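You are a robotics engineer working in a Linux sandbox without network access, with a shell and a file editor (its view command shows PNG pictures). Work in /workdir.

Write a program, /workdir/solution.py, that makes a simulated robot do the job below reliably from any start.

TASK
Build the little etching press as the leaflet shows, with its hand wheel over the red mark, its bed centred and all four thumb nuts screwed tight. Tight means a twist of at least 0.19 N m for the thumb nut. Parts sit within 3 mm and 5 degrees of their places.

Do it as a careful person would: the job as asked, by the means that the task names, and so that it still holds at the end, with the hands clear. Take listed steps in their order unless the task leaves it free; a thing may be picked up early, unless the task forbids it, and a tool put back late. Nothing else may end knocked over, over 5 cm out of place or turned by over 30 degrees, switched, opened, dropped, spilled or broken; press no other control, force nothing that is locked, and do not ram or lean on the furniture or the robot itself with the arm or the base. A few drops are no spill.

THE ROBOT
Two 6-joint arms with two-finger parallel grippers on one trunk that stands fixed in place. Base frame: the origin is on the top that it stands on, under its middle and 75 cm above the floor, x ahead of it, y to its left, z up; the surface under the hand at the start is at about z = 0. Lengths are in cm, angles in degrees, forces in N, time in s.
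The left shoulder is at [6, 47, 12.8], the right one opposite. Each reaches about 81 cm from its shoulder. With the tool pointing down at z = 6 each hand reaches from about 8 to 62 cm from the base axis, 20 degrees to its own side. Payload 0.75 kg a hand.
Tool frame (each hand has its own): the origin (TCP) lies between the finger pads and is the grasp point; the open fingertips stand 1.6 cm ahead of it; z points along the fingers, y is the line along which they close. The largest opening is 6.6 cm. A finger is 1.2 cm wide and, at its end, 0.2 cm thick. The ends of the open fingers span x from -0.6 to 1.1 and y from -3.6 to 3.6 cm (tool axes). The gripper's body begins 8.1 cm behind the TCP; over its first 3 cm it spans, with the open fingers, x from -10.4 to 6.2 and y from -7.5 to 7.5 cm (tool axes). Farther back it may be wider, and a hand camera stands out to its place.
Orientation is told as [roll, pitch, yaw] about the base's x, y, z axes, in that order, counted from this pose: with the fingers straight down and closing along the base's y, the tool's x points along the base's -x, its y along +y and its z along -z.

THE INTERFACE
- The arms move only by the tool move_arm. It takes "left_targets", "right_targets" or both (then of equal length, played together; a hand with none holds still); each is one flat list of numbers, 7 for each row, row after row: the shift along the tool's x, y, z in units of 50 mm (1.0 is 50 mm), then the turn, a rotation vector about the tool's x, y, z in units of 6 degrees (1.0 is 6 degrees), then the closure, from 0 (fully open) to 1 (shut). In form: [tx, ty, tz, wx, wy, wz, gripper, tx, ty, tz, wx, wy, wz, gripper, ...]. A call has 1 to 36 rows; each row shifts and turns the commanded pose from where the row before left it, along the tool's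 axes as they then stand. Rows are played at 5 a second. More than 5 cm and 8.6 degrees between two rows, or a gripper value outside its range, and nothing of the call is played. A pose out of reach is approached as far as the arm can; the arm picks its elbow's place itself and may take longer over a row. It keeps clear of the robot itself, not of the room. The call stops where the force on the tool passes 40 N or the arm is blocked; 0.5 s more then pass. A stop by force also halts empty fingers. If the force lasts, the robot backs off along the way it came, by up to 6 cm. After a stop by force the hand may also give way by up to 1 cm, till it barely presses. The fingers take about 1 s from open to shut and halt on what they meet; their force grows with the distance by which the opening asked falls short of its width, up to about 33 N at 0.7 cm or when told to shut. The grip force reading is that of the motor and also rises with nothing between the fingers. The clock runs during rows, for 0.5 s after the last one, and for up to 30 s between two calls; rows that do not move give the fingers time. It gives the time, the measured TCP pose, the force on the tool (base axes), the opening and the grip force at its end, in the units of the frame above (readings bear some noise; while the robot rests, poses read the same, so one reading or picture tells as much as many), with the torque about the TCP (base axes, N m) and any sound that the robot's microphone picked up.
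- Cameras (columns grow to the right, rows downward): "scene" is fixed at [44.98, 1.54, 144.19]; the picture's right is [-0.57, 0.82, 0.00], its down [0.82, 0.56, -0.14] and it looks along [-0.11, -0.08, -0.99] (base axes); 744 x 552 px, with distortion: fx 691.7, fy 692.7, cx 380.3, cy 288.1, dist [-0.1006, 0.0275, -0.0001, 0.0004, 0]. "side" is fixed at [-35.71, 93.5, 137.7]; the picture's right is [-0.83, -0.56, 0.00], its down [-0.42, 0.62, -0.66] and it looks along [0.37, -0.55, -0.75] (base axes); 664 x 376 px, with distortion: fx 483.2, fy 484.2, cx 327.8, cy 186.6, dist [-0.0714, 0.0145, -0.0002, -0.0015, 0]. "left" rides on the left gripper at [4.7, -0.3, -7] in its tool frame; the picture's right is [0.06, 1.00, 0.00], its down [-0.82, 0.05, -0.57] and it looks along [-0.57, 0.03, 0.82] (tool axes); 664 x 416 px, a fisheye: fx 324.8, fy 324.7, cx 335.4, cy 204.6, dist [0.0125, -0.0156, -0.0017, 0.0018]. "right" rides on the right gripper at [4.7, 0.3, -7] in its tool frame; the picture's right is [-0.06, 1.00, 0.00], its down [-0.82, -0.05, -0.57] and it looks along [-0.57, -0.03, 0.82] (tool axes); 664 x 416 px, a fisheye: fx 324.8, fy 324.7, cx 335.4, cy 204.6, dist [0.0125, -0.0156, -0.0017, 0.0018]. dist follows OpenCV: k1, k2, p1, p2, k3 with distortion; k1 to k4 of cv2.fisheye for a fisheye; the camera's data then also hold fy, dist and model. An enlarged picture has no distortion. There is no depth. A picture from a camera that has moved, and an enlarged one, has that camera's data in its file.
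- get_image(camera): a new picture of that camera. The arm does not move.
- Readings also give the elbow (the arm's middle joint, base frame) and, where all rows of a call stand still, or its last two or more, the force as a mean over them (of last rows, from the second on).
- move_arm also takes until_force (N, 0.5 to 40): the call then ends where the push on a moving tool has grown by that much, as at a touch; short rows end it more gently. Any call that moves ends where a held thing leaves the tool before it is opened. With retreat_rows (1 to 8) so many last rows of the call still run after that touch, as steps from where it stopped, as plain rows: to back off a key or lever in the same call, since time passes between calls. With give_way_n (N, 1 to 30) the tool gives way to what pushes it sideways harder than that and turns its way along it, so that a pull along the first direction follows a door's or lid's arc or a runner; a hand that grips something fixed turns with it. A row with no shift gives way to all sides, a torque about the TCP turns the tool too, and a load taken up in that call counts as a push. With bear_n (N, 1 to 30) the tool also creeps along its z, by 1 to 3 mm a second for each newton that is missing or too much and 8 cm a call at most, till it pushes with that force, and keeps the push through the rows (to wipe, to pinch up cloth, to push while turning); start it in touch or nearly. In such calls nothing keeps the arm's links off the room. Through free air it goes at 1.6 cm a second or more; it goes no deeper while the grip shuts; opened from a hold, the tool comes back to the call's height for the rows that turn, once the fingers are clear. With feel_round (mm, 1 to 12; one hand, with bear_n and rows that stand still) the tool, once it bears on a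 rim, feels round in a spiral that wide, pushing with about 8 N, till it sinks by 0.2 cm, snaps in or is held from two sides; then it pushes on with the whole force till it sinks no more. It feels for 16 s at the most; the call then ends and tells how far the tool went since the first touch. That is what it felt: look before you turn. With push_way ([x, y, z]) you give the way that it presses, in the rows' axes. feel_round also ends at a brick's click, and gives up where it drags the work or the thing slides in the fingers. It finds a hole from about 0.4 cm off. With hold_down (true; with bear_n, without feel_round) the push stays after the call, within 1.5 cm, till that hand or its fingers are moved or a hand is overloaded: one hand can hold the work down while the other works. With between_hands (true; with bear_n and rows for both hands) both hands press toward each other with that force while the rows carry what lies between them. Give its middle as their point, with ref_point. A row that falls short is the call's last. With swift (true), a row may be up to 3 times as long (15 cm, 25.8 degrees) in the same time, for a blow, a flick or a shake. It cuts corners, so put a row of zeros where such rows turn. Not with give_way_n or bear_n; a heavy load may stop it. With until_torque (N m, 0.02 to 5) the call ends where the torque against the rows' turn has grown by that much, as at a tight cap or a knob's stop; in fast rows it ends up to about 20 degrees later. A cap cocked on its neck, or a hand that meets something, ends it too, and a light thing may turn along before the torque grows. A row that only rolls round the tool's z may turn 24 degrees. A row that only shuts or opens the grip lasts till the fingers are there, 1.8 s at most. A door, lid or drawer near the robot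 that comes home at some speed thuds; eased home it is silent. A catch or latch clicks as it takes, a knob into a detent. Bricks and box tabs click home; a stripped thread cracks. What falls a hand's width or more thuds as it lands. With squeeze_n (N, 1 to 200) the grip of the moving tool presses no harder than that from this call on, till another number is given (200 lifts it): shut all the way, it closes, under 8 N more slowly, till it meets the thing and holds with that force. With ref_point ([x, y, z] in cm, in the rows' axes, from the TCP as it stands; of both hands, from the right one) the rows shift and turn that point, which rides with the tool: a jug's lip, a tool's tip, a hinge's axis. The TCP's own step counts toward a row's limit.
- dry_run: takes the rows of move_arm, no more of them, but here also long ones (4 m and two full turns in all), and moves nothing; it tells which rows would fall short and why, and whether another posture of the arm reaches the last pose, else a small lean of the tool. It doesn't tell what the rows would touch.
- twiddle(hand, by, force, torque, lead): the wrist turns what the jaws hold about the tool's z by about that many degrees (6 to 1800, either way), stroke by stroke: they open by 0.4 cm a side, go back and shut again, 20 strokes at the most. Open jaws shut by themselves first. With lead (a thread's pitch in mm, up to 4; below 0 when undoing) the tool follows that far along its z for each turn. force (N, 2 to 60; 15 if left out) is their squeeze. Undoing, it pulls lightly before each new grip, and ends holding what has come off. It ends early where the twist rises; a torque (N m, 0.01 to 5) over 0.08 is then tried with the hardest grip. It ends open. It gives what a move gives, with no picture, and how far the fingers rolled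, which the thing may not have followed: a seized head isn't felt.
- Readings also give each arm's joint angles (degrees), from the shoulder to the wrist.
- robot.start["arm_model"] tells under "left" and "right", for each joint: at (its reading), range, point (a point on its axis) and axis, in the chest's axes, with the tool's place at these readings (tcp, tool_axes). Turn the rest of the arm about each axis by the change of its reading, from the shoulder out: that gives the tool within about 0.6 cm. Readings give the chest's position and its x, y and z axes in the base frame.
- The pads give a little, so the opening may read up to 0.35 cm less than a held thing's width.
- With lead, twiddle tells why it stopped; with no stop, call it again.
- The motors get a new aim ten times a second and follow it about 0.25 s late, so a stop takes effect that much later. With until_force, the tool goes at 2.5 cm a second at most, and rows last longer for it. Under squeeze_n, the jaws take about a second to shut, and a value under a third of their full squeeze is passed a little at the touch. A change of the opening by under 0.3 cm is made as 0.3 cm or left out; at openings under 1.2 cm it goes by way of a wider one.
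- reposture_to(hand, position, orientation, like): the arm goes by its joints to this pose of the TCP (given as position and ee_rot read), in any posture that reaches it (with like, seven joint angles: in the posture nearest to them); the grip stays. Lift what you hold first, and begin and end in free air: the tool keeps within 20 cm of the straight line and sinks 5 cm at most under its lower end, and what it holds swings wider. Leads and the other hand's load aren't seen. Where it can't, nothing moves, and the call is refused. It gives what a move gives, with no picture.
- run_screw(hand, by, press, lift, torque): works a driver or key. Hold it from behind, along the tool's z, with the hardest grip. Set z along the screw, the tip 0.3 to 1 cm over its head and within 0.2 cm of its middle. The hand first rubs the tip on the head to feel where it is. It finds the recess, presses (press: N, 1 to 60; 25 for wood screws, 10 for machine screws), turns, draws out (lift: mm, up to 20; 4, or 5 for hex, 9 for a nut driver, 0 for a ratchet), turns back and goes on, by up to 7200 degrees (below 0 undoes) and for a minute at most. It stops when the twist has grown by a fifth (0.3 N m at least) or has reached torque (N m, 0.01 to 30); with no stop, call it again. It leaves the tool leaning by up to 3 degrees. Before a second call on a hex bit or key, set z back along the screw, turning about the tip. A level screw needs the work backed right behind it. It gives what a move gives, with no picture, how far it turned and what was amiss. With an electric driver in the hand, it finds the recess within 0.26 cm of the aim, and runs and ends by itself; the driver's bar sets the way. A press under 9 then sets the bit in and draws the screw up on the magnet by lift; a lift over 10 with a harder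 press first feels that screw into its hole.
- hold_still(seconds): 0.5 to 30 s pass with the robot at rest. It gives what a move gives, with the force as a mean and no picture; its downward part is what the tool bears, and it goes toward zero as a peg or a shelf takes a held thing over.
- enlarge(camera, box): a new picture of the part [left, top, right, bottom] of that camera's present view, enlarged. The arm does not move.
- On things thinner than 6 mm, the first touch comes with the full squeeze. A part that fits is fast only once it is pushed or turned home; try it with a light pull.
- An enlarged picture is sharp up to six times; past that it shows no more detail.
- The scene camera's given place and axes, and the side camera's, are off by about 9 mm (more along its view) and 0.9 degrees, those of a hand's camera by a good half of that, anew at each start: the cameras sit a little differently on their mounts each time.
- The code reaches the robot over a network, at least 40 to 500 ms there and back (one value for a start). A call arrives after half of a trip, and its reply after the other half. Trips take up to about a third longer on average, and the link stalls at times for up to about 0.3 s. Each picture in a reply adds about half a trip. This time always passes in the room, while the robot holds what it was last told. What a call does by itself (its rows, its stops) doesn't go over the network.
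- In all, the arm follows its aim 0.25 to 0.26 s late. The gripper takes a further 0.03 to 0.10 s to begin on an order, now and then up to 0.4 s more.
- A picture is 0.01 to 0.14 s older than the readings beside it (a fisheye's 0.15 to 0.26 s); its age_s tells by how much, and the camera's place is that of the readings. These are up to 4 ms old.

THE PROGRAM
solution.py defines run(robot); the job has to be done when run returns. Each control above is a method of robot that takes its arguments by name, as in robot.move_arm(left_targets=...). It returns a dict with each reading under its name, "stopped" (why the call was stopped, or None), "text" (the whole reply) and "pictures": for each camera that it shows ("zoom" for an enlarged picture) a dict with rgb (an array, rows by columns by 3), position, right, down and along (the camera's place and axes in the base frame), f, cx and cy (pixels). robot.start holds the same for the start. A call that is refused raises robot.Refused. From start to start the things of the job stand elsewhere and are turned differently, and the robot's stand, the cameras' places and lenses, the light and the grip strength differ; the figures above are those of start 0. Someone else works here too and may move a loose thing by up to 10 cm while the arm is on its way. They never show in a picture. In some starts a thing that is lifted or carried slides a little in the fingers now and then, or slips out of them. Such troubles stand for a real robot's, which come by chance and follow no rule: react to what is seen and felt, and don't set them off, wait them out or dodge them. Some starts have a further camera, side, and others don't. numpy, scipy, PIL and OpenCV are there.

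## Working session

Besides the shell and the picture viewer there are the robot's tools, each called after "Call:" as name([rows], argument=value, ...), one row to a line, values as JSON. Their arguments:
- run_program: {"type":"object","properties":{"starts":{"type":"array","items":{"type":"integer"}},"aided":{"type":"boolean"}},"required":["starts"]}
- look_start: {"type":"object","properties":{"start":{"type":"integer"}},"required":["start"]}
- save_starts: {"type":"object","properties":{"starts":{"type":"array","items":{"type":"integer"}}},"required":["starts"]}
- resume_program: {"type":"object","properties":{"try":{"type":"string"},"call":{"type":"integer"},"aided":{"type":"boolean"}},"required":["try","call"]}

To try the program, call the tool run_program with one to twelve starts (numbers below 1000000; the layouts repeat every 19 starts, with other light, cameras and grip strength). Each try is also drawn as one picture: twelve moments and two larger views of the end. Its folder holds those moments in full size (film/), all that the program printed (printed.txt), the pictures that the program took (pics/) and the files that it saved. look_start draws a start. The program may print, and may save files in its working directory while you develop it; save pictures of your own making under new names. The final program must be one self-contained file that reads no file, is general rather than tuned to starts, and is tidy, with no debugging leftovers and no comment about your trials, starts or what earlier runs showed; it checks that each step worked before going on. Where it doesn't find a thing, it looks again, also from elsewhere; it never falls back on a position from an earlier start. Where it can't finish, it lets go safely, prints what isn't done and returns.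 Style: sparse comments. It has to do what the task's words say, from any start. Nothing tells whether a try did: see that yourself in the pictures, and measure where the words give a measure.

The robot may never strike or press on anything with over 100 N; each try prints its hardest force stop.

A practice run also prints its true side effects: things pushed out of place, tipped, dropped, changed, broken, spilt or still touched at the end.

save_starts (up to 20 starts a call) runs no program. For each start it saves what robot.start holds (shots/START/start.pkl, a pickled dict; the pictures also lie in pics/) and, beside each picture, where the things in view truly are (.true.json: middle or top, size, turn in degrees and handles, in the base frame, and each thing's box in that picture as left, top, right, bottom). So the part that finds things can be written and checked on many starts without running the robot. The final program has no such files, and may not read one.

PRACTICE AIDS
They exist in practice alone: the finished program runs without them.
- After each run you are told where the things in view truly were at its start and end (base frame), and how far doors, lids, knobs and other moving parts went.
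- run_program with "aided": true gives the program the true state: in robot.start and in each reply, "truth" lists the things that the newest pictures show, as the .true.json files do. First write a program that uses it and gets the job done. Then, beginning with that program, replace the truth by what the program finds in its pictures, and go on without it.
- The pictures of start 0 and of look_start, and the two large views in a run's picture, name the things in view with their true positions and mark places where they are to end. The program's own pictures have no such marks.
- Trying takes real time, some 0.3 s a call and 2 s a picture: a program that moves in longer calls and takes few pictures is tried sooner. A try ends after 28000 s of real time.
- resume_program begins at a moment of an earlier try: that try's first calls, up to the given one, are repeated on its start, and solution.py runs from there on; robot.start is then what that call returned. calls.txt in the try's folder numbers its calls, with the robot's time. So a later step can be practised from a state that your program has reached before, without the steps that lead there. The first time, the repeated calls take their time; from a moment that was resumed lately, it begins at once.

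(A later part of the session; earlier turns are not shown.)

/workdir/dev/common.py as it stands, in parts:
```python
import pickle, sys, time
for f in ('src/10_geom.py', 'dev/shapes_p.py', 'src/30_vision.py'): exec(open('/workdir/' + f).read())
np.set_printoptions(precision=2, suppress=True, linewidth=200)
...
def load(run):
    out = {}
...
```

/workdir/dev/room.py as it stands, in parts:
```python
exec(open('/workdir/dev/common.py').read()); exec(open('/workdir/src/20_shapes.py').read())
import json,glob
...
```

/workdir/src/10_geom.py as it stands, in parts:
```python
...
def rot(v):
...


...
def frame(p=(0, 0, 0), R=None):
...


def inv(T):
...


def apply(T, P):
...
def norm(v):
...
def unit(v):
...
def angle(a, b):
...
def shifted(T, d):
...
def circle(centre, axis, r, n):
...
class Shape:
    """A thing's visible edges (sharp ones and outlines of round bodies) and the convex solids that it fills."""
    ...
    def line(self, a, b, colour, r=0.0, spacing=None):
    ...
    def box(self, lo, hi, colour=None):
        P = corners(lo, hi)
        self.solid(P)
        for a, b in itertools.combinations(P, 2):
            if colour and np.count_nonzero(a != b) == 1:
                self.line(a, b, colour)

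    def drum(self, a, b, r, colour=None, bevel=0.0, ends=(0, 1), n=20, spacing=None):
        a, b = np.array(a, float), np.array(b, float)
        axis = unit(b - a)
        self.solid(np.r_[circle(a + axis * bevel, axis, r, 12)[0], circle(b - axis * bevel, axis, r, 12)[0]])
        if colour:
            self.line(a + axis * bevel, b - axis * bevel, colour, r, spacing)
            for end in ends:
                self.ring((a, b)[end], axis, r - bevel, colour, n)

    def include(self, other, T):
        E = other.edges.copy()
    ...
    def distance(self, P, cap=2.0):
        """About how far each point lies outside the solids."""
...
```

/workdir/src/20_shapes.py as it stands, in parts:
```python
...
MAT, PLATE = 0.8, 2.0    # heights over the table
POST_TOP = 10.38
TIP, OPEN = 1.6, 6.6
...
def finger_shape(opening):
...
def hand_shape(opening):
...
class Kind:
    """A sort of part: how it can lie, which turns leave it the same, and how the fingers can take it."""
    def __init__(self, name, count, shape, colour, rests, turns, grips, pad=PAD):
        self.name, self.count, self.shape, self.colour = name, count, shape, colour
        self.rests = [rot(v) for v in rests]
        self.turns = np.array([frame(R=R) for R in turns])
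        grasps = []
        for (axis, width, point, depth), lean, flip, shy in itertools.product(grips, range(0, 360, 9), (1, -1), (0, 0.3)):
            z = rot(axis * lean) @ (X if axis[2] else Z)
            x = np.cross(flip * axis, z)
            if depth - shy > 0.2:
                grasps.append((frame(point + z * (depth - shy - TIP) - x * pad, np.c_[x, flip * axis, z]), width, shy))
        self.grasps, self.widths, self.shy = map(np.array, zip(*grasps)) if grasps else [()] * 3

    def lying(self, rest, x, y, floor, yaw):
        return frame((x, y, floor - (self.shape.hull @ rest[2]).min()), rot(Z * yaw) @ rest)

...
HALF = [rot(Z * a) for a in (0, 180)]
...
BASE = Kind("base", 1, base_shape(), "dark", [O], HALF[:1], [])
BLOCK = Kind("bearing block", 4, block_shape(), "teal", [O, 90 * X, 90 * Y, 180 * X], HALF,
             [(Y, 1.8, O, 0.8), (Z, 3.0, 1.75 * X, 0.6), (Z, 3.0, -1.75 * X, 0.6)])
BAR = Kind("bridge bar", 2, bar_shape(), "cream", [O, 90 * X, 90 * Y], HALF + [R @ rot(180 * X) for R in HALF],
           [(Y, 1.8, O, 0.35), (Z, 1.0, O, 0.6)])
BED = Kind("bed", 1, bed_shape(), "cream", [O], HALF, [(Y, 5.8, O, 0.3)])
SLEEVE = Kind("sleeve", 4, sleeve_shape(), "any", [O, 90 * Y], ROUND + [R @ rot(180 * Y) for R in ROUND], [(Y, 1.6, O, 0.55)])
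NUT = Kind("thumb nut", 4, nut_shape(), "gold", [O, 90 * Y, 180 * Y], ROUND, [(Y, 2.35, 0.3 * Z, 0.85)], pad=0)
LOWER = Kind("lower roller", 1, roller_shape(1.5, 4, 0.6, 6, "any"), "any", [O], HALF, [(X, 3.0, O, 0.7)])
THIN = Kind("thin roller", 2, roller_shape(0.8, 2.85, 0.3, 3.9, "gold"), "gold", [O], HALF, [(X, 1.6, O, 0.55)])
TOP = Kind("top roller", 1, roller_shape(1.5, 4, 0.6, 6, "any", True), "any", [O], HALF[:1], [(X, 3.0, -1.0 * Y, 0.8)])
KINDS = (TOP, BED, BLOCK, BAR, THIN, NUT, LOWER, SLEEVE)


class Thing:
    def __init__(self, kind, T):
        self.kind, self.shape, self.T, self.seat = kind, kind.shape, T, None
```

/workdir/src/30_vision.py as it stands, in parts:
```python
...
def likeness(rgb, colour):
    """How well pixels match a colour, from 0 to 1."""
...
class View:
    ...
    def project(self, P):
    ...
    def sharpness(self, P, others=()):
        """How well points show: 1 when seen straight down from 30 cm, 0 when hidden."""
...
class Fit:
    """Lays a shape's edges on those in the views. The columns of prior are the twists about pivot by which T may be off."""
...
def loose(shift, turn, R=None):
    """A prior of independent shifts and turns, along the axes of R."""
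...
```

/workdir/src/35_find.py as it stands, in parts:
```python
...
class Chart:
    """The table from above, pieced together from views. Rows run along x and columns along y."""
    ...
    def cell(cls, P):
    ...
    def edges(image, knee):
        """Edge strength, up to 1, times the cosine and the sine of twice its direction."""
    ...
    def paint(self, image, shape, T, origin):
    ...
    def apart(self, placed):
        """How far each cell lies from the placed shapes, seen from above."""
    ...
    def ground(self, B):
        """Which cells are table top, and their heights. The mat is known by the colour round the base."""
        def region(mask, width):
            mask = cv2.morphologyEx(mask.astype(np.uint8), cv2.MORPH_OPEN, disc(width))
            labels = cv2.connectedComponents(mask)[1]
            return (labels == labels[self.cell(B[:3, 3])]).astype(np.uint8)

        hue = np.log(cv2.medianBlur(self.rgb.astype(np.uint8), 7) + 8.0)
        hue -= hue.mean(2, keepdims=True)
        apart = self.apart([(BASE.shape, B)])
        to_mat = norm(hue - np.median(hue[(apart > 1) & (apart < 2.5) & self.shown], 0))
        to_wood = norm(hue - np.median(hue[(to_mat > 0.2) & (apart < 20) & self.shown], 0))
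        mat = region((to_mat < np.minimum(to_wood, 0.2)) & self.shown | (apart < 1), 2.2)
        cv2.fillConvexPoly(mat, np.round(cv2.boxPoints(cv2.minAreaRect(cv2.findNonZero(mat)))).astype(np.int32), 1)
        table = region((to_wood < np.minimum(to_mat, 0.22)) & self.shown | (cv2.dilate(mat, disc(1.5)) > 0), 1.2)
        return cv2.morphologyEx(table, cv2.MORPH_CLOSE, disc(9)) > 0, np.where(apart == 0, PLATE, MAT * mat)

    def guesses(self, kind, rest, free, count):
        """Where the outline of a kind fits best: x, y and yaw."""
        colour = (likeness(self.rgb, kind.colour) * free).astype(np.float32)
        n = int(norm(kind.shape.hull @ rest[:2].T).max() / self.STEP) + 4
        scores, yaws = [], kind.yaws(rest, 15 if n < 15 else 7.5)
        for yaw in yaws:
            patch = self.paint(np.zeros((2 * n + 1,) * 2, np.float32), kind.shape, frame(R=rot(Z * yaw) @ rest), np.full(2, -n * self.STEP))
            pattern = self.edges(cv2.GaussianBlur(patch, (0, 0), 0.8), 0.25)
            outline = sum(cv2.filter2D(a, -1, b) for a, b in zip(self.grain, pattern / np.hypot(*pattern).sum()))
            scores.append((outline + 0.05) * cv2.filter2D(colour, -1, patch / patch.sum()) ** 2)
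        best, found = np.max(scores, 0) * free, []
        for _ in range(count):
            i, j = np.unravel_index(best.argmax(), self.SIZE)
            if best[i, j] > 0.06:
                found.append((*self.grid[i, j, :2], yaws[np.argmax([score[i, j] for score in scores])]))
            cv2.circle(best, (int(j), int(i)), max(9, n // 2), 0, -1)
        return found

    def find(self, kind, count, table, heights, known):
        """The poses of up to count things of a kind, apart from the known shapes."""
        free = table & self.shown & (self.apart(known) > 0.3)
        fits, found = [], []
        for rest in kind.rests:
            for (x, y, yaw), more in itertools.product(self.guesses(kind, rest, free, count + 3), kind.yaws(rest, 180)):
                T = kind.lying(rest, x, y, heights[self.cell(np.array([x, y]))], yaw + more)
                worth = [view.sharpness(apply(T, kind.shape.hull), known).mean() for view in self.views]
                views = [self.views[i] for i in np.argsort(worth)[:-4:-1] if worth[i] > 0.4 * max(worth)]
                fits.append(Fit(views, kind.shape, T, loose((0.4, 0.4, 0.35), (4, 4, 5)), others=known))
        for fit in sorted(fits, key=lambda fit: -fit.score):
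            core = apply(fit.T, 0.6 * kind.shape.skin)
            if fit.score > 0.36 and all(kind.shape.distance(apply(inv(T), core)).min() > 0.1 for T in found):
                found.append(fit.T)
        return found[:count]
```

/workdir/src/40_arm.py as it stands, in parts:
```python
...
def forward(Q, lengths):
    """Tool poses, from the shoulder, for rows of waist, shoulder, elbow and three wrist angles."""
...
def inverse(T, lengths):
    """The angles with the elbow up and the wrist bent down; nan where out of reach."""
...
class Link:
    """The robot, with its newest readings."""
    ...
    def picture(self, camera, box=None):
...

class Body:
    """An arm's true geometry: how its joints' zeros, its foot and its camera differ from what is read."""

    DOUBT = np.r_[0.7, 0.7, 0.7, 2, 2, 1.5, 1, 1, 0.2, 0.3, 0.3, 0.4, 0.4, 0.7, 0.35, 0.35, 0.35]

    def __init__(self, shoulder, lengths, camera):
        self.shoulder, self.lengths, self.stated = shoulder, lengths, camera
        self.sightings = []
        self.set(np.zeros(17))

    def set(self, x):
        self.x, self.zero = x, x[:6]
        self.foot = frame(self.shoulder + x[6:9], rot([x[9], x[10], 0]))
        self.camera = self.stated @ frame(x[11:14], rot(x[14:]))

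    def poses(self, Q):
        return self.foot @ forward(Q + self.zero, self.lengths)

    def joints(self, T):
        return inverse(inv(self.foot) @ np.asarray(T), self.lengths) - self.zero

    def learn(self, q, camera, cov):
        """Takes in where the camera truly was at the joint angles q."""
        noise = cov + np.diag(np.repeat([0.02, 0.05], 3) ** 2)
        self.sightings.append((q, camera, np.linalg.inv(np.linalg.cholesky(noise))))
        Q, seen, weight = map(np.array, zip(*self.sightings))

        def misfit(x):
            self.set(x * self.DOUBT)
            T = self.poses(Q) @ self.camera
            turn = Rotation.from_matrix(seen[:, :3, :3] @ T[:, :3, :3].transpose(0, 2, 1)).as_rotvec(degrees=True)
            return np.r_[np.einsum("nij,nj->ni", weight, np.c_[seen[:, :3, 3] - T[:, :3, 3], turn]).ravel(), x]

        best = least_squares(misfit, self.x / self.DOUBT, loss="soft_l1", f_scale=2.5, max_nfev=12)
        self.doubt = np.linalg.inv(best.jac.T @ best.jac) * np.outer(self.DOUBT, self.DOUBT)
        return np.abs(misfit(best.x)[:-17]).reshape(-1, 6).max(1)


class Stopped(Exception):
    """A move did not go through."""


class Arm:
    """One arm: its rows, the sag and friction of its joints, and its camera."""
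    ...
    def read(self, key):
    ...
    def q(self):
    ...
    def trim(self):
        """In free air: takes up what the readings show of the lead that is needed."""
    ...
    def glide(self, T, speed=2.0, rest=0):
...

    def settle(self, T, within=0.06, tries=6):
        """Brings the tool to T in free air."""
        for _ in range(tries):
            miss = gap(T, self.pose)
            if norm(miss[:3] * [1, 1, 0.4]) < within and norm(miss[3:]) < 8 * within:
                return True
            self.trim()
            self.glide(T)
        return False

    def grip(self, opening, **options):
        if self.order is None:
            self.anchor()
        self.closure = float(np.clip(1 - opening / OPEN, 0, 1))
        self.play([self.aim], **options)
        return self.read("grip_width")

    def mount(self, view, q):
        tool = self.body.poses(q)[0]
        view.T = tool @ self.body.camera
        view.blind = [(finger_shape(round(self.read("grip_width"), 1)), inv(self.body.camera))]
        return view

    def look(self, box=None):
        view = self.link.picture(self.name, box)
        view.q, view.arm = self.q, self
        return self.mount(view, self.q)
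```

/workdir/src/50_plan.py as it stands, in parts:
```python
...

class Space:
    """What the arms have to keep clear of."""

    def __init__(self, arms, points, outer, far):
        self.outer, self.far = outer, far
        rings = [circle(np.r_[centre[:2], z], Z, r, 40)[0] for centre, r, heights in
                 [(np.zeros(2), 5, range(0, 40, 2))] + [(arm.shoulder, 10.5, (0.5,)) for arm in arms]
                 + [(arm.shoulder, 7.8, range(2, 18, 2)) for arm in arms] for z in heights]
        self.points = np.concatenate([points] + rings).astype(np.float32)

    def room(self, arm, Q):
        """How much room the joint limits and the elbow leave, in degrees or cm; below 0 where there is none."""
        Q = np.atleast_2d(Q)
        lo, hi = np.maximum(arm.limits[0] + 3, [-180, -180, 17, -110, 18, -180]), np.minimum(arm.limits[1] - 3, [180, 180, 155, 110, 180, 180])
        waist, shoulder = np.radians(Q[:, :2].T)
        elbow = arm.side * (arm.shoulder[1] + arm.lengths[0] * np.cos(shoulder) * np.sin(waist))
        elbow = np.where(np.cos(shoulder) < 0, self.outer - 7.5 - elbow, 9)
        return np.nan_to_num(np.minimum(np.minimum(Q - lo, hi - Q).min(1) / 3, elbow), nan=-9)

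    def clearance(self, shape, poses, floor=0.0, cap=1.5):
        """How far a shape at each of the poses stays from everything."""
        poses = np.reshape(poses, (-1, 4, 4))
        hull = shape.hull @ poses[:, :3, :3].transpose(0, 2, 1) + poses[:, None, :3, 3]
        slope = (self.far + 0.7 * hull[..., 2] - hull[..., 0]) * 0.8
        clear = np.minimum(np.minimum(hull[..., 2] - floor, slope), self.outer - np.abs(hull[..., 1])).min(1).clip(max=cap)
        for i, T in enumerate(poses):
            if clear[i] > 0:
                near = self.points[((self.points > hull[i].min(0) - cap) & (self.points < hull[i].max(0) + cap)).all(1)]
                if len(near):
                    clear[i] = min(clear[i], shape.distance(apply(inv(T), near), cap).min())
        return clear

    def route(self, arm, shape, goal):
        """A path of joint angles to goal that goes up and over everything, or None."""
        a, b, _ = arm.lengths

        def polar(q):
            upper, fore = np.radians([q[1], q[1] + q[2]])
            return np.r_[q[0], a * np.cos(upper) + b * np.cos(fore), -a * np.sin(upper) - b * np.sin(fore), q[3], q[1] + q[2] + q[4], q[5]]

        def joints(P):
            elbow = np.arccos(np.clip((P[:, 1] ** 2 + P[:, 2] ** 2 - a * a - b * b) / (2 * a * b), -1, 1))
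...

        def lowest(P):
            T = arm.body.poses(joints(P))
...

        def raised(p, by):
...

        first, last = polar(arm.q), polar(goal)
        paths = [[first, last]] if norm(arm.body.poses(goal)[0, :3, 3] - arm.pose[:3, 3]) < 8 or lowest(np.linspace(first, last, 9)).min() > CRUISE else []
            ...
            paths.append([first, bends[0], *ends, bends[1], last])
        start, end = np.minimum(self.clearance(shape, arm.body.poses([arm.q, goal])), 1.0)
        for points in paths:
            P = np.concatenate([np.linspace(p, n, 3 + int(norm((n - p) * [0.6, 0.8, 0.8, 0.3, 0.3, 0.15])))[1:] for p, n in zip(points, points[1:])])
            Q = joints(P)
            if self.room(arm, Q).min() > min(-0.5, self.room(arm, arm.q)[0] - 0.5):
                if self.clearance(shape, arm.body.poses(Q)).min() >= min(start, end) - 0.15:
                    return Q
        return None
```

View /workdir/pics/m.png

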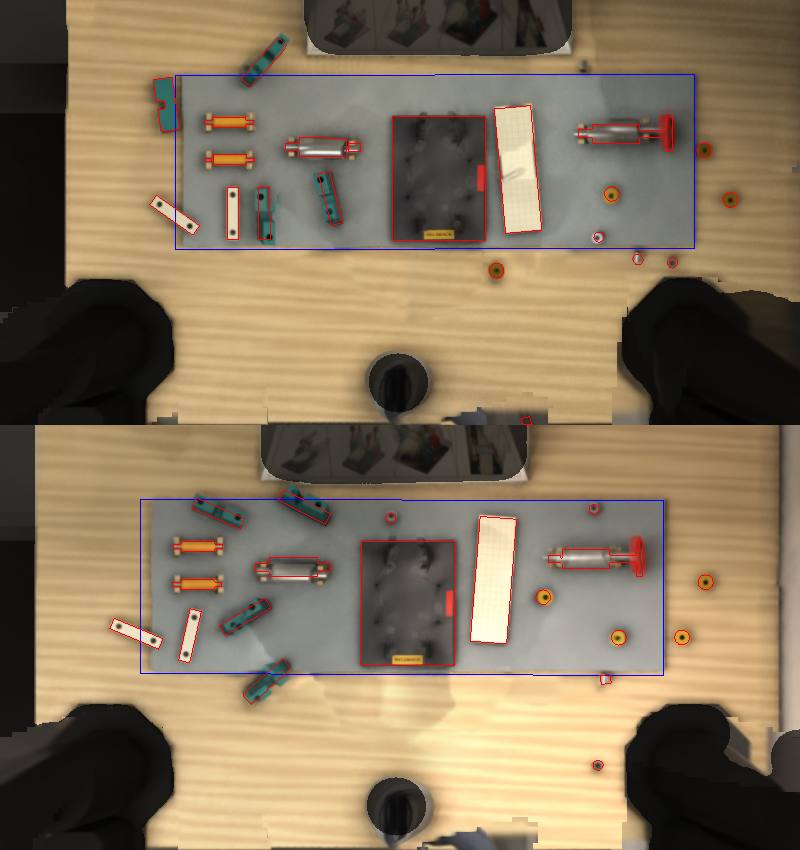

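```bash
cd /workdir && python3 - <<'E'
s = open('src/20_shapes.py').read()
a = s.index('        grasps = []'); b = s.index('    def lying')
s = s[:a] + '''        self.grasps, self.widths = [], []
        for (axis, width, point, depth), lean, flip in itertools.product(grips, range(0, 360, 9), (1, -1)):
            z = rot(axis * lean) @ (X if axis[2] else Z)
            x = np.cross(flip * axis, z)
            self.grasps.append(frame(point + z * (depth - TIP) - x * pad, np.c_[x, flip * axis, z]))
            self.widths.append(width)

''' + s[b:]
s = s.replace('''[(Y, 1.8, O, 0.35), (Z, 1.0, O, 0.6)])''', '''[(Y, 1.8, O, 0.38), (Y, 1.8, 1.6 * X, 0.38), (Y, 1.8, -1.6 * X, 0.38), (Z, 1.0, O, 0.6)])''')
s = s.replace('''KINDS = (''', '''MARK = Kind("red mark", 1, Shape().box((-2, -0.5, 0), (2, 0.5, 0.1)), "red", [O], HALF, [])
KINDS = (''')
s = s[:s.index('class Thing')] + '''class Thing:
    """A part, where it was last seen."""

    def __init__(self, kind, T):
        self.kind, self.shape, self.T, self.seated = kind, kind.shape, T, False


class Seat:
    """A part's place in the base's frame, and how far above it the part first meets the press."""

    def __init__(self, kind, x, y, z, entry=None):
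        self.kind, self.T, self.threaded, self.thing = kind, frame((x, y, z)), entry is None, None
        over_posts = POST_TOP - z - kind.shape.hull[:, 2].min()
        self.entry, self.lift = over_posts if entry is None else entry, over_posts + 1.4


def leaflet():
    posts = list(itertools.product((-3, 3), (-5, 5)))
    return ([Seat(BLOCK, 0, y, 1.5) for y in (-5, 5)] + [Seat(LOWER, 0, 0, 2.3, 2.2)]
            + [Seat(THIN, x, 0, 3.0, 1.8) for x in (-7.5, 7.5)] + [Seat(SLEEVE, x, y, 3.7) for x, y in posts]
            + [Seat(BED, 0, 0, 4.4, 0.25)] + [Seat(BLOCK, 0, y, 5.9) for y in (-5, 5)] + [Seat(TOP, 0, 0, 6.7, 2.2)]
            + [Seat(BAR, 0, y, 7.9) for y in (-5, 5)] + [Seat(NUT, x, y, 9.25) for x, y in posts])
'''
open('src/20_shapes.py', 'w').write(s)

s = open('src/10_geom.py').read()
s = s.replace('''                self.line(a, b, colour)

    def drum''', '''                self.line(a, b, colour)
        return self

    def drum''')
s = s.replace('''                self.ring((a, b)[end], axis, r - bevel, colour, n)
''', '''                self.ring((a, b)[end], axis, r - bevel, colour, n)
        return self
''')
open('src/10_geom.py', 'w').write(s)

s = open('src/35_find.py').read()
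s = s.replace('(apart < 1), 2.2)', '(apart < 1), 3.2)')
a = s.index('    def guesses')
s = s[:a] + '''    def guesses(self, kind, rest, free, count):
        """Where the outline of a kind fits best: x, y and yaw."""
        n = int(norm(kind.shape.hull @ rest[:2].T).max() / self.STEP) + 4
        j, i, w, h = cv2.boundingRect(free.astype(np.uint8))
        window = np.s_[max(i - n, 0):i + h + n, max(j - n, 0):j + w + n]
        colour = (likeness(self.rgb[window], kind.colour) * free[window]).astype(np.float32)
        scores, yaws = [], kind.yaws(rest, 15 if n < 15 else 7.5)
        for yaw in yaws:
            patch = self.paint(np.zeros((2 * n + 1,) * 2, np.float32), kind.shape, frame(R=rot(Z * yaw) @ rest), np.full(2, -n * self.STEP))
            pattern = self.edges(cv2.GaussianBlur(patch, (0, 0), 0.8), 0.25)
            outline = sum(cv2.filter2D(a[window], -1, b) for a, b in zip(self.grain, pattern / np.hypot(*pattern).sum()))
            scores.append((outline + 0.1) * cv2.filter2D(colour, -1, patch / patch.sum()) ** 2)
        best, found = np.max(scores, 0) * free[window], []
        for _ in range(count):
            i, j = np.unravel_index(best.argmax(), best.shape)
            if best[i, j] > 0.06:
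                found.append((*self.grid[window][i, j, :2], yaws[np.argmax([score[i, j] for score in scores])]))
            cv2.circle(best, (int(j), int(i)), max(9, n // 2), 0, -1)
        return found

    def find(self, kind, count, area, heights, known, hints=()):
        """Fits of up to count things of a kind in the area, apart from the known shapes; the best first."""
        free = area & self.shown & (self.apart(known) > 0.3)
        starts, fits, found = list(hints), [], []
        for rest in kind.rests:
            for (x, y, yaw), more in itertools.product(self.guesses(kind, rest, free, 2 * count), kind.yaws(rest, 180)):
                starts.append(kind.lying(rest, x, y, heights[self.cell(np.array([x, y]))], yaw + more))
        for T in starts:
            worth = [view.sharpness(apply(T, kind.shape.hull), known).mean() for view in self.views]
            views = [self.views[i] for i in np.argsort(worth)[:-4:-1] if worth[i] > 0.4 * max(worth)]
            fits.append(Fit(views, kind.shape, T, loose((0.4, 0.4, 0.3), (4, 4, 5)), others=known))
        for fit in sorted(fits, key=lambda fit: -fit.score):
            core = apply(fit.T, 0.6 * kind.shape.skin)
            if fit.score > 0.33 and all(kind.shape.distance(apply(inv(other.T), core)).min() > 0.1 for other in found):
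                found.append(fit)
        return found[:count]
'''
open('src/35_find.py', 'w').write(s)

s = open('src/40_arm.py').read()
a = s.index('class Body'); b = s.index('class Stopped')
s = s[:a] + '''class Body:
    """An arm's true geometry: how its joints' zeros, its foot and its camera differ from what is read."""

    DOUBT = np.r_[0.7, 0.7, 0.7, 2, 2, 1.5, 1, 1, 0.2, 0.3, 0.3, 0.4, 0.4, 0.7, 0.35, 0.35, 0.35, 4, 4, 8]

    def __init__(self, shoulder, lengths, camera):
        self.shoulder, self.lengths, self.stated = shoulder, lengths, camera
        self.sightings = []
        self.set(np.zeros(20))

    def set(self, x):
        self.x, self.zero = x, x[:6]
        self.foot = frame(self.shoulder + x[6:9], rot([x[9], x[10], 0]))
        self.camera = self.stated @ frame(x[11:14], rot(x[14:17]))

    def poses(self, Q):
        return self.foot @ forward(Q + self.zero, self.lengths)

    def joints(self, T):
        return inverse(inv(self.foot) @ np.asarray(T), self.lengths) - self.zero

    def learn(self, q, eye, fit, B, settled):
        """Takes in a fit of the base, seen from the camera pose eye at the joint angles q. Gives the base's pose."""
        noise = fit.cov + np.diag(np.repeat([0.02, 0.05], 3) ** 2)
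        self.sightings.append((q, inv(fit.T) @ eye, np.linalg.inv(np.linalg.cholesky(noise))))
        Q, eyes, weight = map(np.array, zip(*self.sightings))

        def base():
            return B if settled else frame(B[:3, 3] + [*self.x[17:19], 0], rot(Z * self.x[19]) @ B[:3, :3])

        def misfit(x):
            self.set(x * self.DOUBT)
            T, seen = self.poses(Q) @ self.camera, base() @ eyes
            turn = Rotation.from_matrix(seen[:, :3, :3] @ T[:, :3, :3].transpose(0, 2, 1)).as_rotvec(degrees=True)
            return np.r_[np.einsum("nij,nj->ni", weight, np.c_[seen[:, :3, 3] - T[:, :3, 3], turn]).ravel(), x]

        best = least_squares(misfit, np.r_[self.x[:17], 0, 0, 0] / self.DOUBT, loss="soft_l1", f_scale=2.5, max_nfev=25)
        misses = np.abs(misfit(best.x)[:-20]).reshape(-1, 6).max(1)
        self.agreed = int(np.sum(misses < 6))
        return base()


''' + s[b:]
s = s.replace('self.sightings = []\n', 'self.sightings, self.agreed = [], 0\n')
a = s.index('    def settle'); b = s.index('    def grip')
s = s[:a] + '''    def settle(self, T, points, within, tries=5):
        """Brings points that ride with the tool to where they are at T, to within so much along x, y and z."""
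        for i in range(tries):
            if (np.abs(apply(T, points) - apply(self.pose, points)) < np.multiply(within, 1 + 0.06 * i)).all():
                return
            self.trim()
            self.glide(T)

''' + s[b:]
a = s.index('    def mount')
s = s[:a] + '''    def mount(self, view, q):
        view.T = self.body.poses(q)[0] @ self.body.camera
        view.blind = [(finger_shape(round(self.read("grip_width"), 1)), inv(self.body.camera))]
        return view

    def look(self, box=None):
        view = self.link.picture(self.name, box)
        view.q = self.q
        return self.mount(view, self.q)

    def study(self, points):
        """A whole picture, and one enlarged round the points."""
        view = self.look()
        uv = np.clip(view.project(points), 0, view.size)
        half = np.clip(0.55 * np.ptp(uv, axis=0).max() + 25, 70, 170)
        middle = np.clip((uv.min(0) + uv.max(0)) / 2, half, view.size - half)
        return [view, self.look([*(middle - half), *(middle + half)])]
'''
open('src/40_arm.py', 'w').write(s)

s = open('src/50_plan.py').read()
a = s.index('class Space'); b = s.index('    def route')
s = s[:a] + '''class Space:
    """What the arms have to keep clear of."""

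    def __init__(self, arms):
        self.arms, self.things, self.B = arms, [], None
        self.outer, self.far = 59.5, 52.0
        self.table, self.heights = np.ones(Chart.SIZE, bool), np.zeros(Chart.SIZE)
        stand = Shape().drum(O, 40 * Z, 5.0)
        for arm in arms:
            foot = arm.shoulder * [1, 1, 0]
            stand.drum(foot, foot + 0.6 * Z, 10.5).drum(foot, foot + 17 * Z, 7.8)
        self.stand, self.cradles = [(stand, frame())], []

    def placed(self, skip=()):
        base = [] if self.B is None else [(BASE.shape, self.B)]
        return base + [(thing.shape, thing.T) for thing in self.things if thing not in skip]

    def height(self, shape, poses):
        hull = shape.hull @ poses[..., :3, :3].swapaxes(-1, -2) + poses[..., None, :3, 3]
        return (hull[..., 2] - self.heights[Chart.cell(hull)]).min(-1)

    def room(self, arm, Q):
        """How much room the joint limits, the elbow and the forearm leave; below 0 where there is none."""
        Q = np.atleast_2d(Q)
        lo = np.maximum(arm.limits[0] + 3, [-180, -180, 17, -110, 18, -180])
        hi = np.minimum(arm.limits[1] - 3, [180, 180, 155, 110, 180, 180])
        waist, upper, fore = np.radians([Q[:, 0], Q[:, 1], Q[:, 1] + Q[:, 2]])
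        out, up = arm.lengths[0] * np.cos(upper), arm.shoulder[2] - arm.lengths[0] * np.sin(upper)
        room = np.where(out < 0, self.outer - 7.5 - arm.side * (arm.shoulder[1] + out * np.sin(waist)), 9)
        posts = [] if self.B is None else [(apply(self.B, (x, y, POST_TOP)), 0.4) for x in (-3, 3) for y in (-5, 5)]
        for top, r in [(99 * Z, 5.0)] + posts:
            x, y, _ = top - arm.shoulder
            along, aside = x * np.cos(waist) + y * np.sin(waist) - out, y * np.cos(waist) - x * np.sin(waist)
            run = np.clip(along / np.maximum(np.cos(fore), 0.05), 0, arm.lengths[1])
            room = np.minimum(room, np.maximum(np.hypot(along - run * np.cos(fore), aside) - r, up - run * np.sin(fore) - top[2]) - 4)
        return np.nan_to_num(np.minimum(np.minimum(Q - lo, hi - Q).min(1) / 3, room), nan=-9)

    def clearance(self, shape, poses, skip=(), cap=1.5):
        """How far a shape at each of the poses stays from the things and from the edges of the work place."""
        poses = np.reshape(poses, (-1, 4, 4))
        points = np.concatenate([apply(T, other.skin) for other, T in self.stand + self.cradles + self.placed(skip)])
        hull = shape.hull @ poses[:, :3, :3].transpose(0, 2, 1) + poses[:, None, :3, 3]
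        points = points[((points > hull.min((0, 1)) - cap) & (points < hull.max((0, 1)) + cap)).all(1)]
        slope = (self.far + 0.7 * hull[..., 2] - hull[..., 0]) * 0.8
        clear = np.minimum(slope, self.outer - np.abs(hull[..., 1])).min(1).clip(max=cap)
        for i, T in enumerate(poses):
            near = points[((points > hull[i].min(0) - cap) & (points < hull[i].max(0) + cap)).all(1)]
            if len(near) and clear[i] > 0:
                clear[i] = min(clear[i], shape.distance(apply(inv(T), near), cap).min())
        return clear

    def spots(self, count=5):
        """Free places on the table that both arms reach."""
        P = np.array([(x, y, 0.0) for x in np.arange(8, 40, 2) for y in np.arange(-24, 25, 3)])
        points = np.concatenate([apply(T, shape.skin) for shape, T in self.stand + self.cradles + self.placed()])
        points = points[points[:, 2] < 5][:, :2]
        ring = Chart.cell(P[:, None] + circle(O, Z, 3.5, 12)[0])
        worth = np.array([min(norm(points - p[:2]).min(), 9) for p in P])
        worth -= 0.3 * np.max([norm(P - arm.shoulder) for arm in self.arms], 0)
        worth -= 99 * ((np.ptp(self.heights[ring], axis=1) > 0) | ~self.table[ring].all(1))
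        found = []
        for _ in range(count):
            found.append(P[worth.argmax()] + Z * self.heights[Chart.cell(P[worth.argmax()])])
            worth -= 20 * (norm(P - found[-1]) < 4.5)
        return found

''' + s[b:]
s = s.replace('''        start, end = np.minimum(self.clearance(shape, arm.body.poses([arm.q, goal])), 1.0)
''', '''        least = min(1.0, *spare([arm.q, goal])) - 0.15
''')
s = s.replace('''        first, last = polar''', '''        def spare(Q):
            poses = arm.body.poses(Q)
            return np.minimum(self.clearance(shape, poses), self.height(shape, poses))

        first, last = polar''')
s = s.replace('''            if self.room(arm, Q).min() > min(-0.5, self.room(arm, arm.q)[0] - 0.5):
                if self.clearance(shape, arm.body.poses(Q)).min() >= min(start, end) - 0.15:
                    return Q
''', '''            if self.room(arm, Q).min() > min(-0.5, self.room(arm, arm.q)[0] - 0.5) and spare(Q).min() >= least:
                return Q
''')
s += '''

# ---------------------------------------------------------------- grasps

class Move:
    """One visit of a hand to a stop: the part's pose there, the tool's, and the opening to come or leave with."""

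    def __init__(self, stop, arm, pose, tool, width, opening, up):
        self.stop, self.arm, self.pose, self.tool = stop, arm, pose, tool
        self.width, self.opening, self.up = width, opening, up
        self.hover = self.above(stop.lift)

    def above(self, height):
        return shifted(self.pose @ self.tool, self.up * height)


class Stop:
    """A place where a part is taken or left, with a cost for each of its poses there and each hold (arm and grasp)."""

    def __init__(self, plan, T, lift, thing=None, seat=None):
        self.plan, self.space, self.lift, self.thing, self.seat = plan, plan.space, lift, thing, seat
        self.poses, self.moves = T @ plan.kind.turns, {}
        tools = self.poses[:, None] @ plan.grasps
        lean = np.degrees(np.arccos(np.clip(-tools[..., 2, 2], -1, 1)))
        screwed = seat is not None and seat.kind is NUT
        ok = (lean < (8 if screwed else 58)) & (np.abs(tools[..., 2, 1]) < 0.25)
        cost = np.full((len(self.poses), 2, len(plan.grasps)), np.inf)
        for i, arm in enumerate(self.space.arms if ok.any() else ()):
            low, high = arm.body.joints(tools[ok]), arm.body.joints(frame(lift * Z) @ tools[ok])
            room = np.minimum(self.space.room(arm, low), self.space.room(arm, high))
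            price = (lean[ok] / 25) ** 2 + (np.clip(48 - high[:, 2], 0, 99) / 18) ** 2 + 0.3 * np.clip(3 - room, 0, 3)
            price += (high[:, 5] + 180) / 60 if screwed else 0
            if seat or thing:
                price += 0.4 * ~alike(frame(lift * Z) @ tools[ok], arm.pose)
                price += sum(2.5 * alike(tools[ok], T) for other, T in plan.failures if other is arm)
            cost[:, i][ok] = np.where(room > 0, price, np.inf)
        self.cost = cost.reshape(len(self.poses), -1)

    def move(self, hold):
        """The cheapest way to use a hold here, or None if a look at its way in has just made it dearer."""
        key = self.cost[:, hold].argmin(), hold
        if key not in self.moves:
            self.moves[key], more = self.weigh(*key)
            self.cost[key] += more
            if more > 0.05:
                return None
        return self.moves[key]

    def weigh(self, k, hold):
        space, plan = self.space, self.plan
        i, g = divmod(hold, len(plan.grasps))
        pose, width = self.poses[k], plan.widths[g]
        T = pose @ plan.grasps[g]
        up = unit(Z - T[:3, 1] * T[2, 1]) if self.thing else Z
        heights = np.r_[0.1, 0.35, 0.6, 0.9, 1.3, np.arange(2, self.lift + 0.5)]
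        path = np.array([shifted(T, up * h) for h in heights])
        best = None, np.inf
        for margin in (0.8, 0.45) if self.thing else (0.45,):
            opening = round(min(width + 2 * margin, OPEN), 1)
            clear = space.clearance(hand_shape(opening), path, plan.things if self.seat else [self.thing])
            if self.seat:
                clear = np.minimum.accumulate(clear[::-1])[::-1][:5 if self.seat.threaded else 2]
                prices = np.where(clear > 0.03, 1.2 * heights[:len(clear)] + 6 * np.clip(0.6 - clear, 0, 1) ** 2, np.inf)
                rise, price = heights[prices.argmin()], prices.min()
            else:
                lowest = space.height(plan.kind.shape, pose)
                rise = max(0, 0.12 + np.clip(lowest, -0.3, 0) - space.height(hand_shape(opening), T))
                price = 5 * rise + 4 * np.clip(0.9 - clear.min(), 0, 1) ** 2 + 0.5 * (margin < 0.5 and self.thing is not None)
                if rise > 0.5 or clear.min() < 0.03:
                    price = np.inf
                if not self.thing and (abs(lowest) > 0.05 or space.clearance(plan.kind.shape, pose)[0] < 1.4):
                    price = np.inf
            if price < best[1]:
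                move = Move(self, space.arms[i], pose, plan.grasps[g], width, opening, up)
                move.rise = rise
                best = move, price
        return best


def alike(poses, T):
    return (norm(poses[..., :3, 3] - T[:3, 3]) < 2.5) & (np.sum(poses[..., :3, :3] * T[:3, :3], (-1, -2)) > 2.85)


class Plan:
    """The cheapest chain of grasps that takes a part to its seat, by way of the table to turn it or to change hands."""

    RELAY = 4.0

    def __init__(self, space, seat, things, load, failures):
        self.space, self.kind, self.things, self.failures = space, seat.kind, things, failures
        self.grasps = np.array(self.kind.grasps + ([load.grasp] if load else []))
        self.widths = self.kind.widths + ([load.width] if load else [])
        self.held = (space.arms.index(load.arm) + 1) * len(self.grasps) - 1 if load else None
        self.stops = [Stop(self, space.B @ seat.T, seat.lift, seat=seat)]
        self.sources = [] if load else [Stop(self, thing.T, self.lift(thing), thing) for thing in things]
        self.moves, self.cost = self.search()
        if self.cost > self.RELAY + 1:
            self.stops += [Stop(self, self.kind.lying(rest, *spot, yaw), 5.0) for spot in space.spots()
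                           for rest in self.kind.rests for yaw in self.kind.yaws(rest, 30)]
            self.moves, self.cost = self.search()

    def lift(self, thing):
        hull = apply(inv(self.space.B) @ thing.T, thing.shape.hull)
        among_posts = (np.abs(hull.mean(0)[:2]) < [10, 7.5]).all()
        return max(5.5, among_posts * (POST_TOP + 1.4 - hull[:, 2].min()))

    def search(self):
        least = np.array([stop.cost.min(0) for stop in self.stops])
        while True:
            value = np.r_[0, np.full(len(least) - 1, np.inf)]
            for _ in range(5):
                onward = (least + value[:, None]).min(0)
                value[1:] = self.RELAY + (least[1:] + onward).min(1, initial=np.inf)
            if self.sources:
                totals = np.array([source.cost.min(0) + onward for source in self.sources])
                source, hold = np.unravel_index(totals.argmin(), totals.shape)
                total, moves = totals.min(), [(self.sources[source], hold)]
            else:
                hold, total, moves = self.held, onward[self.held], []
            if total > 60:
                return [], np.inf
            visited = []
            while 0 not in visited and len(visited) < 5:
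                visited.append((least[:, hold] + value).argmin())
                moves.append((self.stops[visited[-1]], hold))
                if visited[-1]:
                    hold = (least[visited[-1]] + onward).argmin()
                    moves.append((self.stops[visited[-1]], hold))
            moves = [stop.move(hold) for stop, hold in moves]
            if all(moves):
                return moves, total
            least[visited] = [self.stops[i].cost.min(0) for i in visited]
'''
open('src/50_plan.py', 'w').write(s)
E
cat > dev/plan1.py <<'E'
exec(open('/workdir/dev/off.py').read())
class FakeRobot:
    def __init__(self, s): self.start = pickle.load(open(f'/workdir/shots/{s}/start.pkl', 'rb'))
NAMES = {'bearing block': BLOCK, 'lower press roller': LOWER, 'thin bed roller': THIN, 'spacer sleeve': SLEEVE, 'press bed': BED, 'top press roller': TOP, 'bridge bar': BAR, 'thumb nut': NUT}
def world(s):
    r = FakeRobot(s); link = Link(r); arms = [Arm(link, n) for n in ('left', 'right')]; sp = Space(arms)
    truth = r.start['truth'] if 'truth' in r.start else None
    if truth is None:
        import json; truth = {}
        for f in glob.glob(f'/workdir/shots/{s}/pics/*.true.json'):
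            for t in json.load(open(f)) if isinstance(json.load(open(f)), list) else json.load(open(f))['things']: truth[(t['name'], tuple(t['centre']))] = t
        truth = list(truth.values())
    top = [t for t in truth if t['name'] == 'top press roller'][0]['centre']
    sp.B = B = frame((top[0] - 7.1, top[1] + 30.1, PLATE))
    g = Chart.ORIGIN + Chart.STEP * np.indices(Chart.SIZE).transpose(1, 2, 0) - B[:2, 3]
    sp.heights = np.where((abs(g[..., 0]) < 10) & (abs(g[..., 1]) < 7.5), PLATE, MAT * ((g[..., 0] > -10.8) & (g[..., 0] < 17.2) & (abs(g[..., 1]) < 41)))
    for t in truth:
        k = NAMES.get(t['name'])
        if k is None: continue
        c = np.array(t['centre']); yaw = t['yaw'] + 90; R = rot(Z * yaw)
        if k in (LOWER, THIN, TOP): R = np.eye(3); c = c + (Y * 1.6 if k is TOP else 0)
        elif t['tilt'] > 60: R = R @ k.rests[1]
        sp.things.append(Thing(k, frame(c, R)))
    sp.far = max(max(apply(t.T, t.shape.hull)[:, 0].max() for t in sp.things) + 2, B[0, 3] + 19)
    return sp
if __name__ == '__main__':
  for s in map(int, sys.argv[1:]):
    sp = world(s); print('start', s, sp.B[:2, 3], np.array(sp.spots())[:, :2].tolist())
    for seat in leaflet():
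        things = [t for t in sp.things if t.kind is seat.kind and not t.seated]
        if not things: things = [Thing(seat.kind, seat.kind.lying(np.eye(3), 28, -45 + (sp.B[1, 3] + 1.5), 0, 0))]; sp.things += things
        t0 = time.time(); p = Plan(sp, seat, things, None, [])
        print(f'{seat.kind.name[:8]:8} {time.time() - t0:.1f}s cost {p.cost:.1f}', *[f"| {m.arm.name[0]} ({m.pose[0, 3]:.0f},{m.pose[1, 3]:.0f}) l{angle(m.hover[:3, 2], -Z):.0f} e{m.arm.body.joints(m.hover)[0, 2]:.0f} r{m.rise:.1f}" for m in p.moves])
        t = p.moves[0].stop.thing if p.moves else things[0]; t.T = sp.B @ seat.T; t.seated = True
E
python3 dev/plan1.py 17 3
```

```text
start 17 [32.8 -6.5] [[14.0, 0.0], [14.0, 6.0], [14.0, -6.0], [10.0, -9.0], [10.0, 9.0]]
bearing  0.7s cost 6.1 | l (51,22) l0 e51 r0.0 | l (14,0) l0 e69 r0.0 | r (14,0) l0 e69 r0.0 | r (33,-12) l0 e69 r0.1
bearing  0.1s cost 3.6 | l (30,11) l9 e78 r0.0 | l (33,-2) l9 e31 r1.3
lower ro 0.5s cost 4.9 | l (38,12) l0 e68 r0.0 | l (14,0) l0 e68 r0.0 | r (14,0) l0 e68 r0.0 | r (33,-6) l0 e55 r0.1
thin rol 0.0s cost 1.8 | l (36,27) l9 e104 r0.0 | l (25,-6) l9 e34 r0.1
thin rol 0.3s cost 5.2 | l (42,27) l0 e87 r0.0 | l (14,0) l0 e69 r0.0 | r (14,0) l9 e58 r0.0 | r (40,-6) l9 e49 r0.1
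sleeve   1.9s cost 1.3 | r (23,-32) l0 e126 r0.0 | r (30,-12) l0 e73 r0.3
sleeve   1.8s cost 1.7 | r (19,-44) l0 e141 r0.0 | r (30,-2) l0 e46 r0.3
sleeve   1.3s cost 8.8 | r (20,-38) l36 e121 r0.1 | r (36,-12) l54 e109 r0.6
sleeve   3.6s cost 11.7 | r (51,-30) l36 e102 r0.1 | r (36,-2) l54 e71 r1.3
bed      0.7s cost 9.7 | r (34,-19) l9 e98 r0.0 | r (14,0) l9 e58 r0.0 | r (14,0) l0 e69 r0.0 | r (33,-6) l0 e55 r0.3
bearing  0.4s cost 4.9 | l (27,22) l0 e105 r0.0 | l (14,0) l0 e69 r0.0 | r (14,0) l0 e69 r0.0 | r (33,-12) l0 e68 r0.1
bearing  0.5s cost 18.5 | l (45,37) l36 e54 r0.0 | l (18,9) l54 e115 r0.0 | l (18,9) l45 e115 r0.0 | l (33,-2) l45 e58 r0.1
top roll 0.0s cost 0.9 | r (40,-35) l0 e99 r0.0 | r (33,-6) l0 e56 r0.1
bridge b 1.1s cost 5.9 | l (27,26) l0 e114 r0.0 | l (14,0) l0 e70 r0.0 | r (14,0) l0 e69 r0.0 | r (33,-12) l0 e65 r0.3
bridge b 0.2s cost 2.6 | l (27,36) l9 e123 r0.0 | l (33,-2) l9 e36 r0.9
thumb nu 0.0s cost 1.6 | r (18,-16) l0 e106 r0.0 | r (30,-12) l0 e74 r0.1
thumb nu 0.0s cost 1.5 | r (28,-50) l0 e128 r0.0 | r (30,-2) l0 e44 r0.1
thumb nu 0.0s cost 1.5 | r (28,-50) l0 e128 r0.0 | r (36,-12) l0 e63 r0.1
thumb nu 0.0s cost 3.1 | r (28,-50) l0 e128 r0.0 | r (36,-2) l0 e26 r0.1
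start 3 [32.8 -1.5] [[14.0, 0.0], [14.0, 6.0], [14.0, -6.0], [10.0, 9.0], [10.0, -9.0]]
bearing  0.7s cost 6.1 | l (20,21) l0 e112 r0.0 | l (14,0) l0 e69 r0.0 | r (14,0) l0 e69 r0.0 | r (33,-6) l0 e55 r0.1
bearing  0.1s cost 2.1 | l (48,15) l0 e48 r0.0 | l (33,4) l0 e45 r0.1
lower ro 0.0s cost 1.4 | l (38,17) l9 e86 r0.0 | l (33,-2) l9 e39 r0.1
thin rol 0.0s cost 1.1 | l (36,32) l0 e105 r0.0 | l (25,-2) l0 e41 r0.1
thin rol 0.1s cost 3.4 | l (42,32) l18 e86 r0.0 | l (40,-2) l18 e32 r0.1
sleeve   2.3s cost 1.3 | r (48,-31) l0 e78 r0.0 | r (30,-6) l0 e61 r0.3
sleeve   3.1s cost 3.4 | r (7,-32) l18 e130 r0.1 | r (30,4) l18 e51 r0.3
sleeve   2.5s cost 4.2 | r (46,1) l18 e30 r0.1 | r (36,-6) l18 e64 r0.1
sleeve   1.2s cost 9.6 | r (21,-33) l45 e113 r0.1 | r (36,4) l45 e49 r1.3
bed      0.2s cost 3.3 | r (37,-15) l0 e78 r0.0 | r (33,-2) l0 e37 r0.3
bearing  0.4s cost 4.9 | l (47,29) l0 e76 r0.0 | l (14,0) l0 e69 r0.0 | r (14,0) l0 e69 r0.0 | r (33,-6) l0 e54 r0.1
bearing  0.0s cost 1.0 | l (31,24) l0 e104 r0.0 | l (33,4) l0 e45 r0.1
top roll 0.0s cost 1.2 | r (40,-30) l9 e98 r0.0 | r (33,-2) l9 e51 r0.1
bridge b 1.2s cost 5.9 | l (28,33) l0 e121 r0.0 | l (14,0) l0 e70 r0.0 | r (14,0) l0 e69 r0.0 | r (33,-6) l0 e51 r0.3
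bridge b 0.4s cost 2.0 | l (28,42) l0 e126 r0.0 | l (33,4) l0 e48 r0.6
thumb nu 0.0s cost 1.6 | r (34,-23) l0 e98 r0.0 | r (30,-6) l0 e61 r0.1
thumb nu 0.2s cost 5.6 | r (28,-45) l0 e128 r0.0 | r (14,0) l0 e70 r0.0 | l (14,0) l0 e70 r0.0 | l (30,4) l0 e51 r0.1
thumb nu 0.0s cost 1.6 | r (28,-45) l0 e128 r0.0 | r (36,-6) l0 e49 r0.1
thumb nu 0.2s cost 5.9 | r (28,-45) l0 e128 r0.0 | r (14,0) l0 e70 r0.0 | l (14,0) l0 e70 r0.0 | l (36,4) l0 e37 r0.1
```

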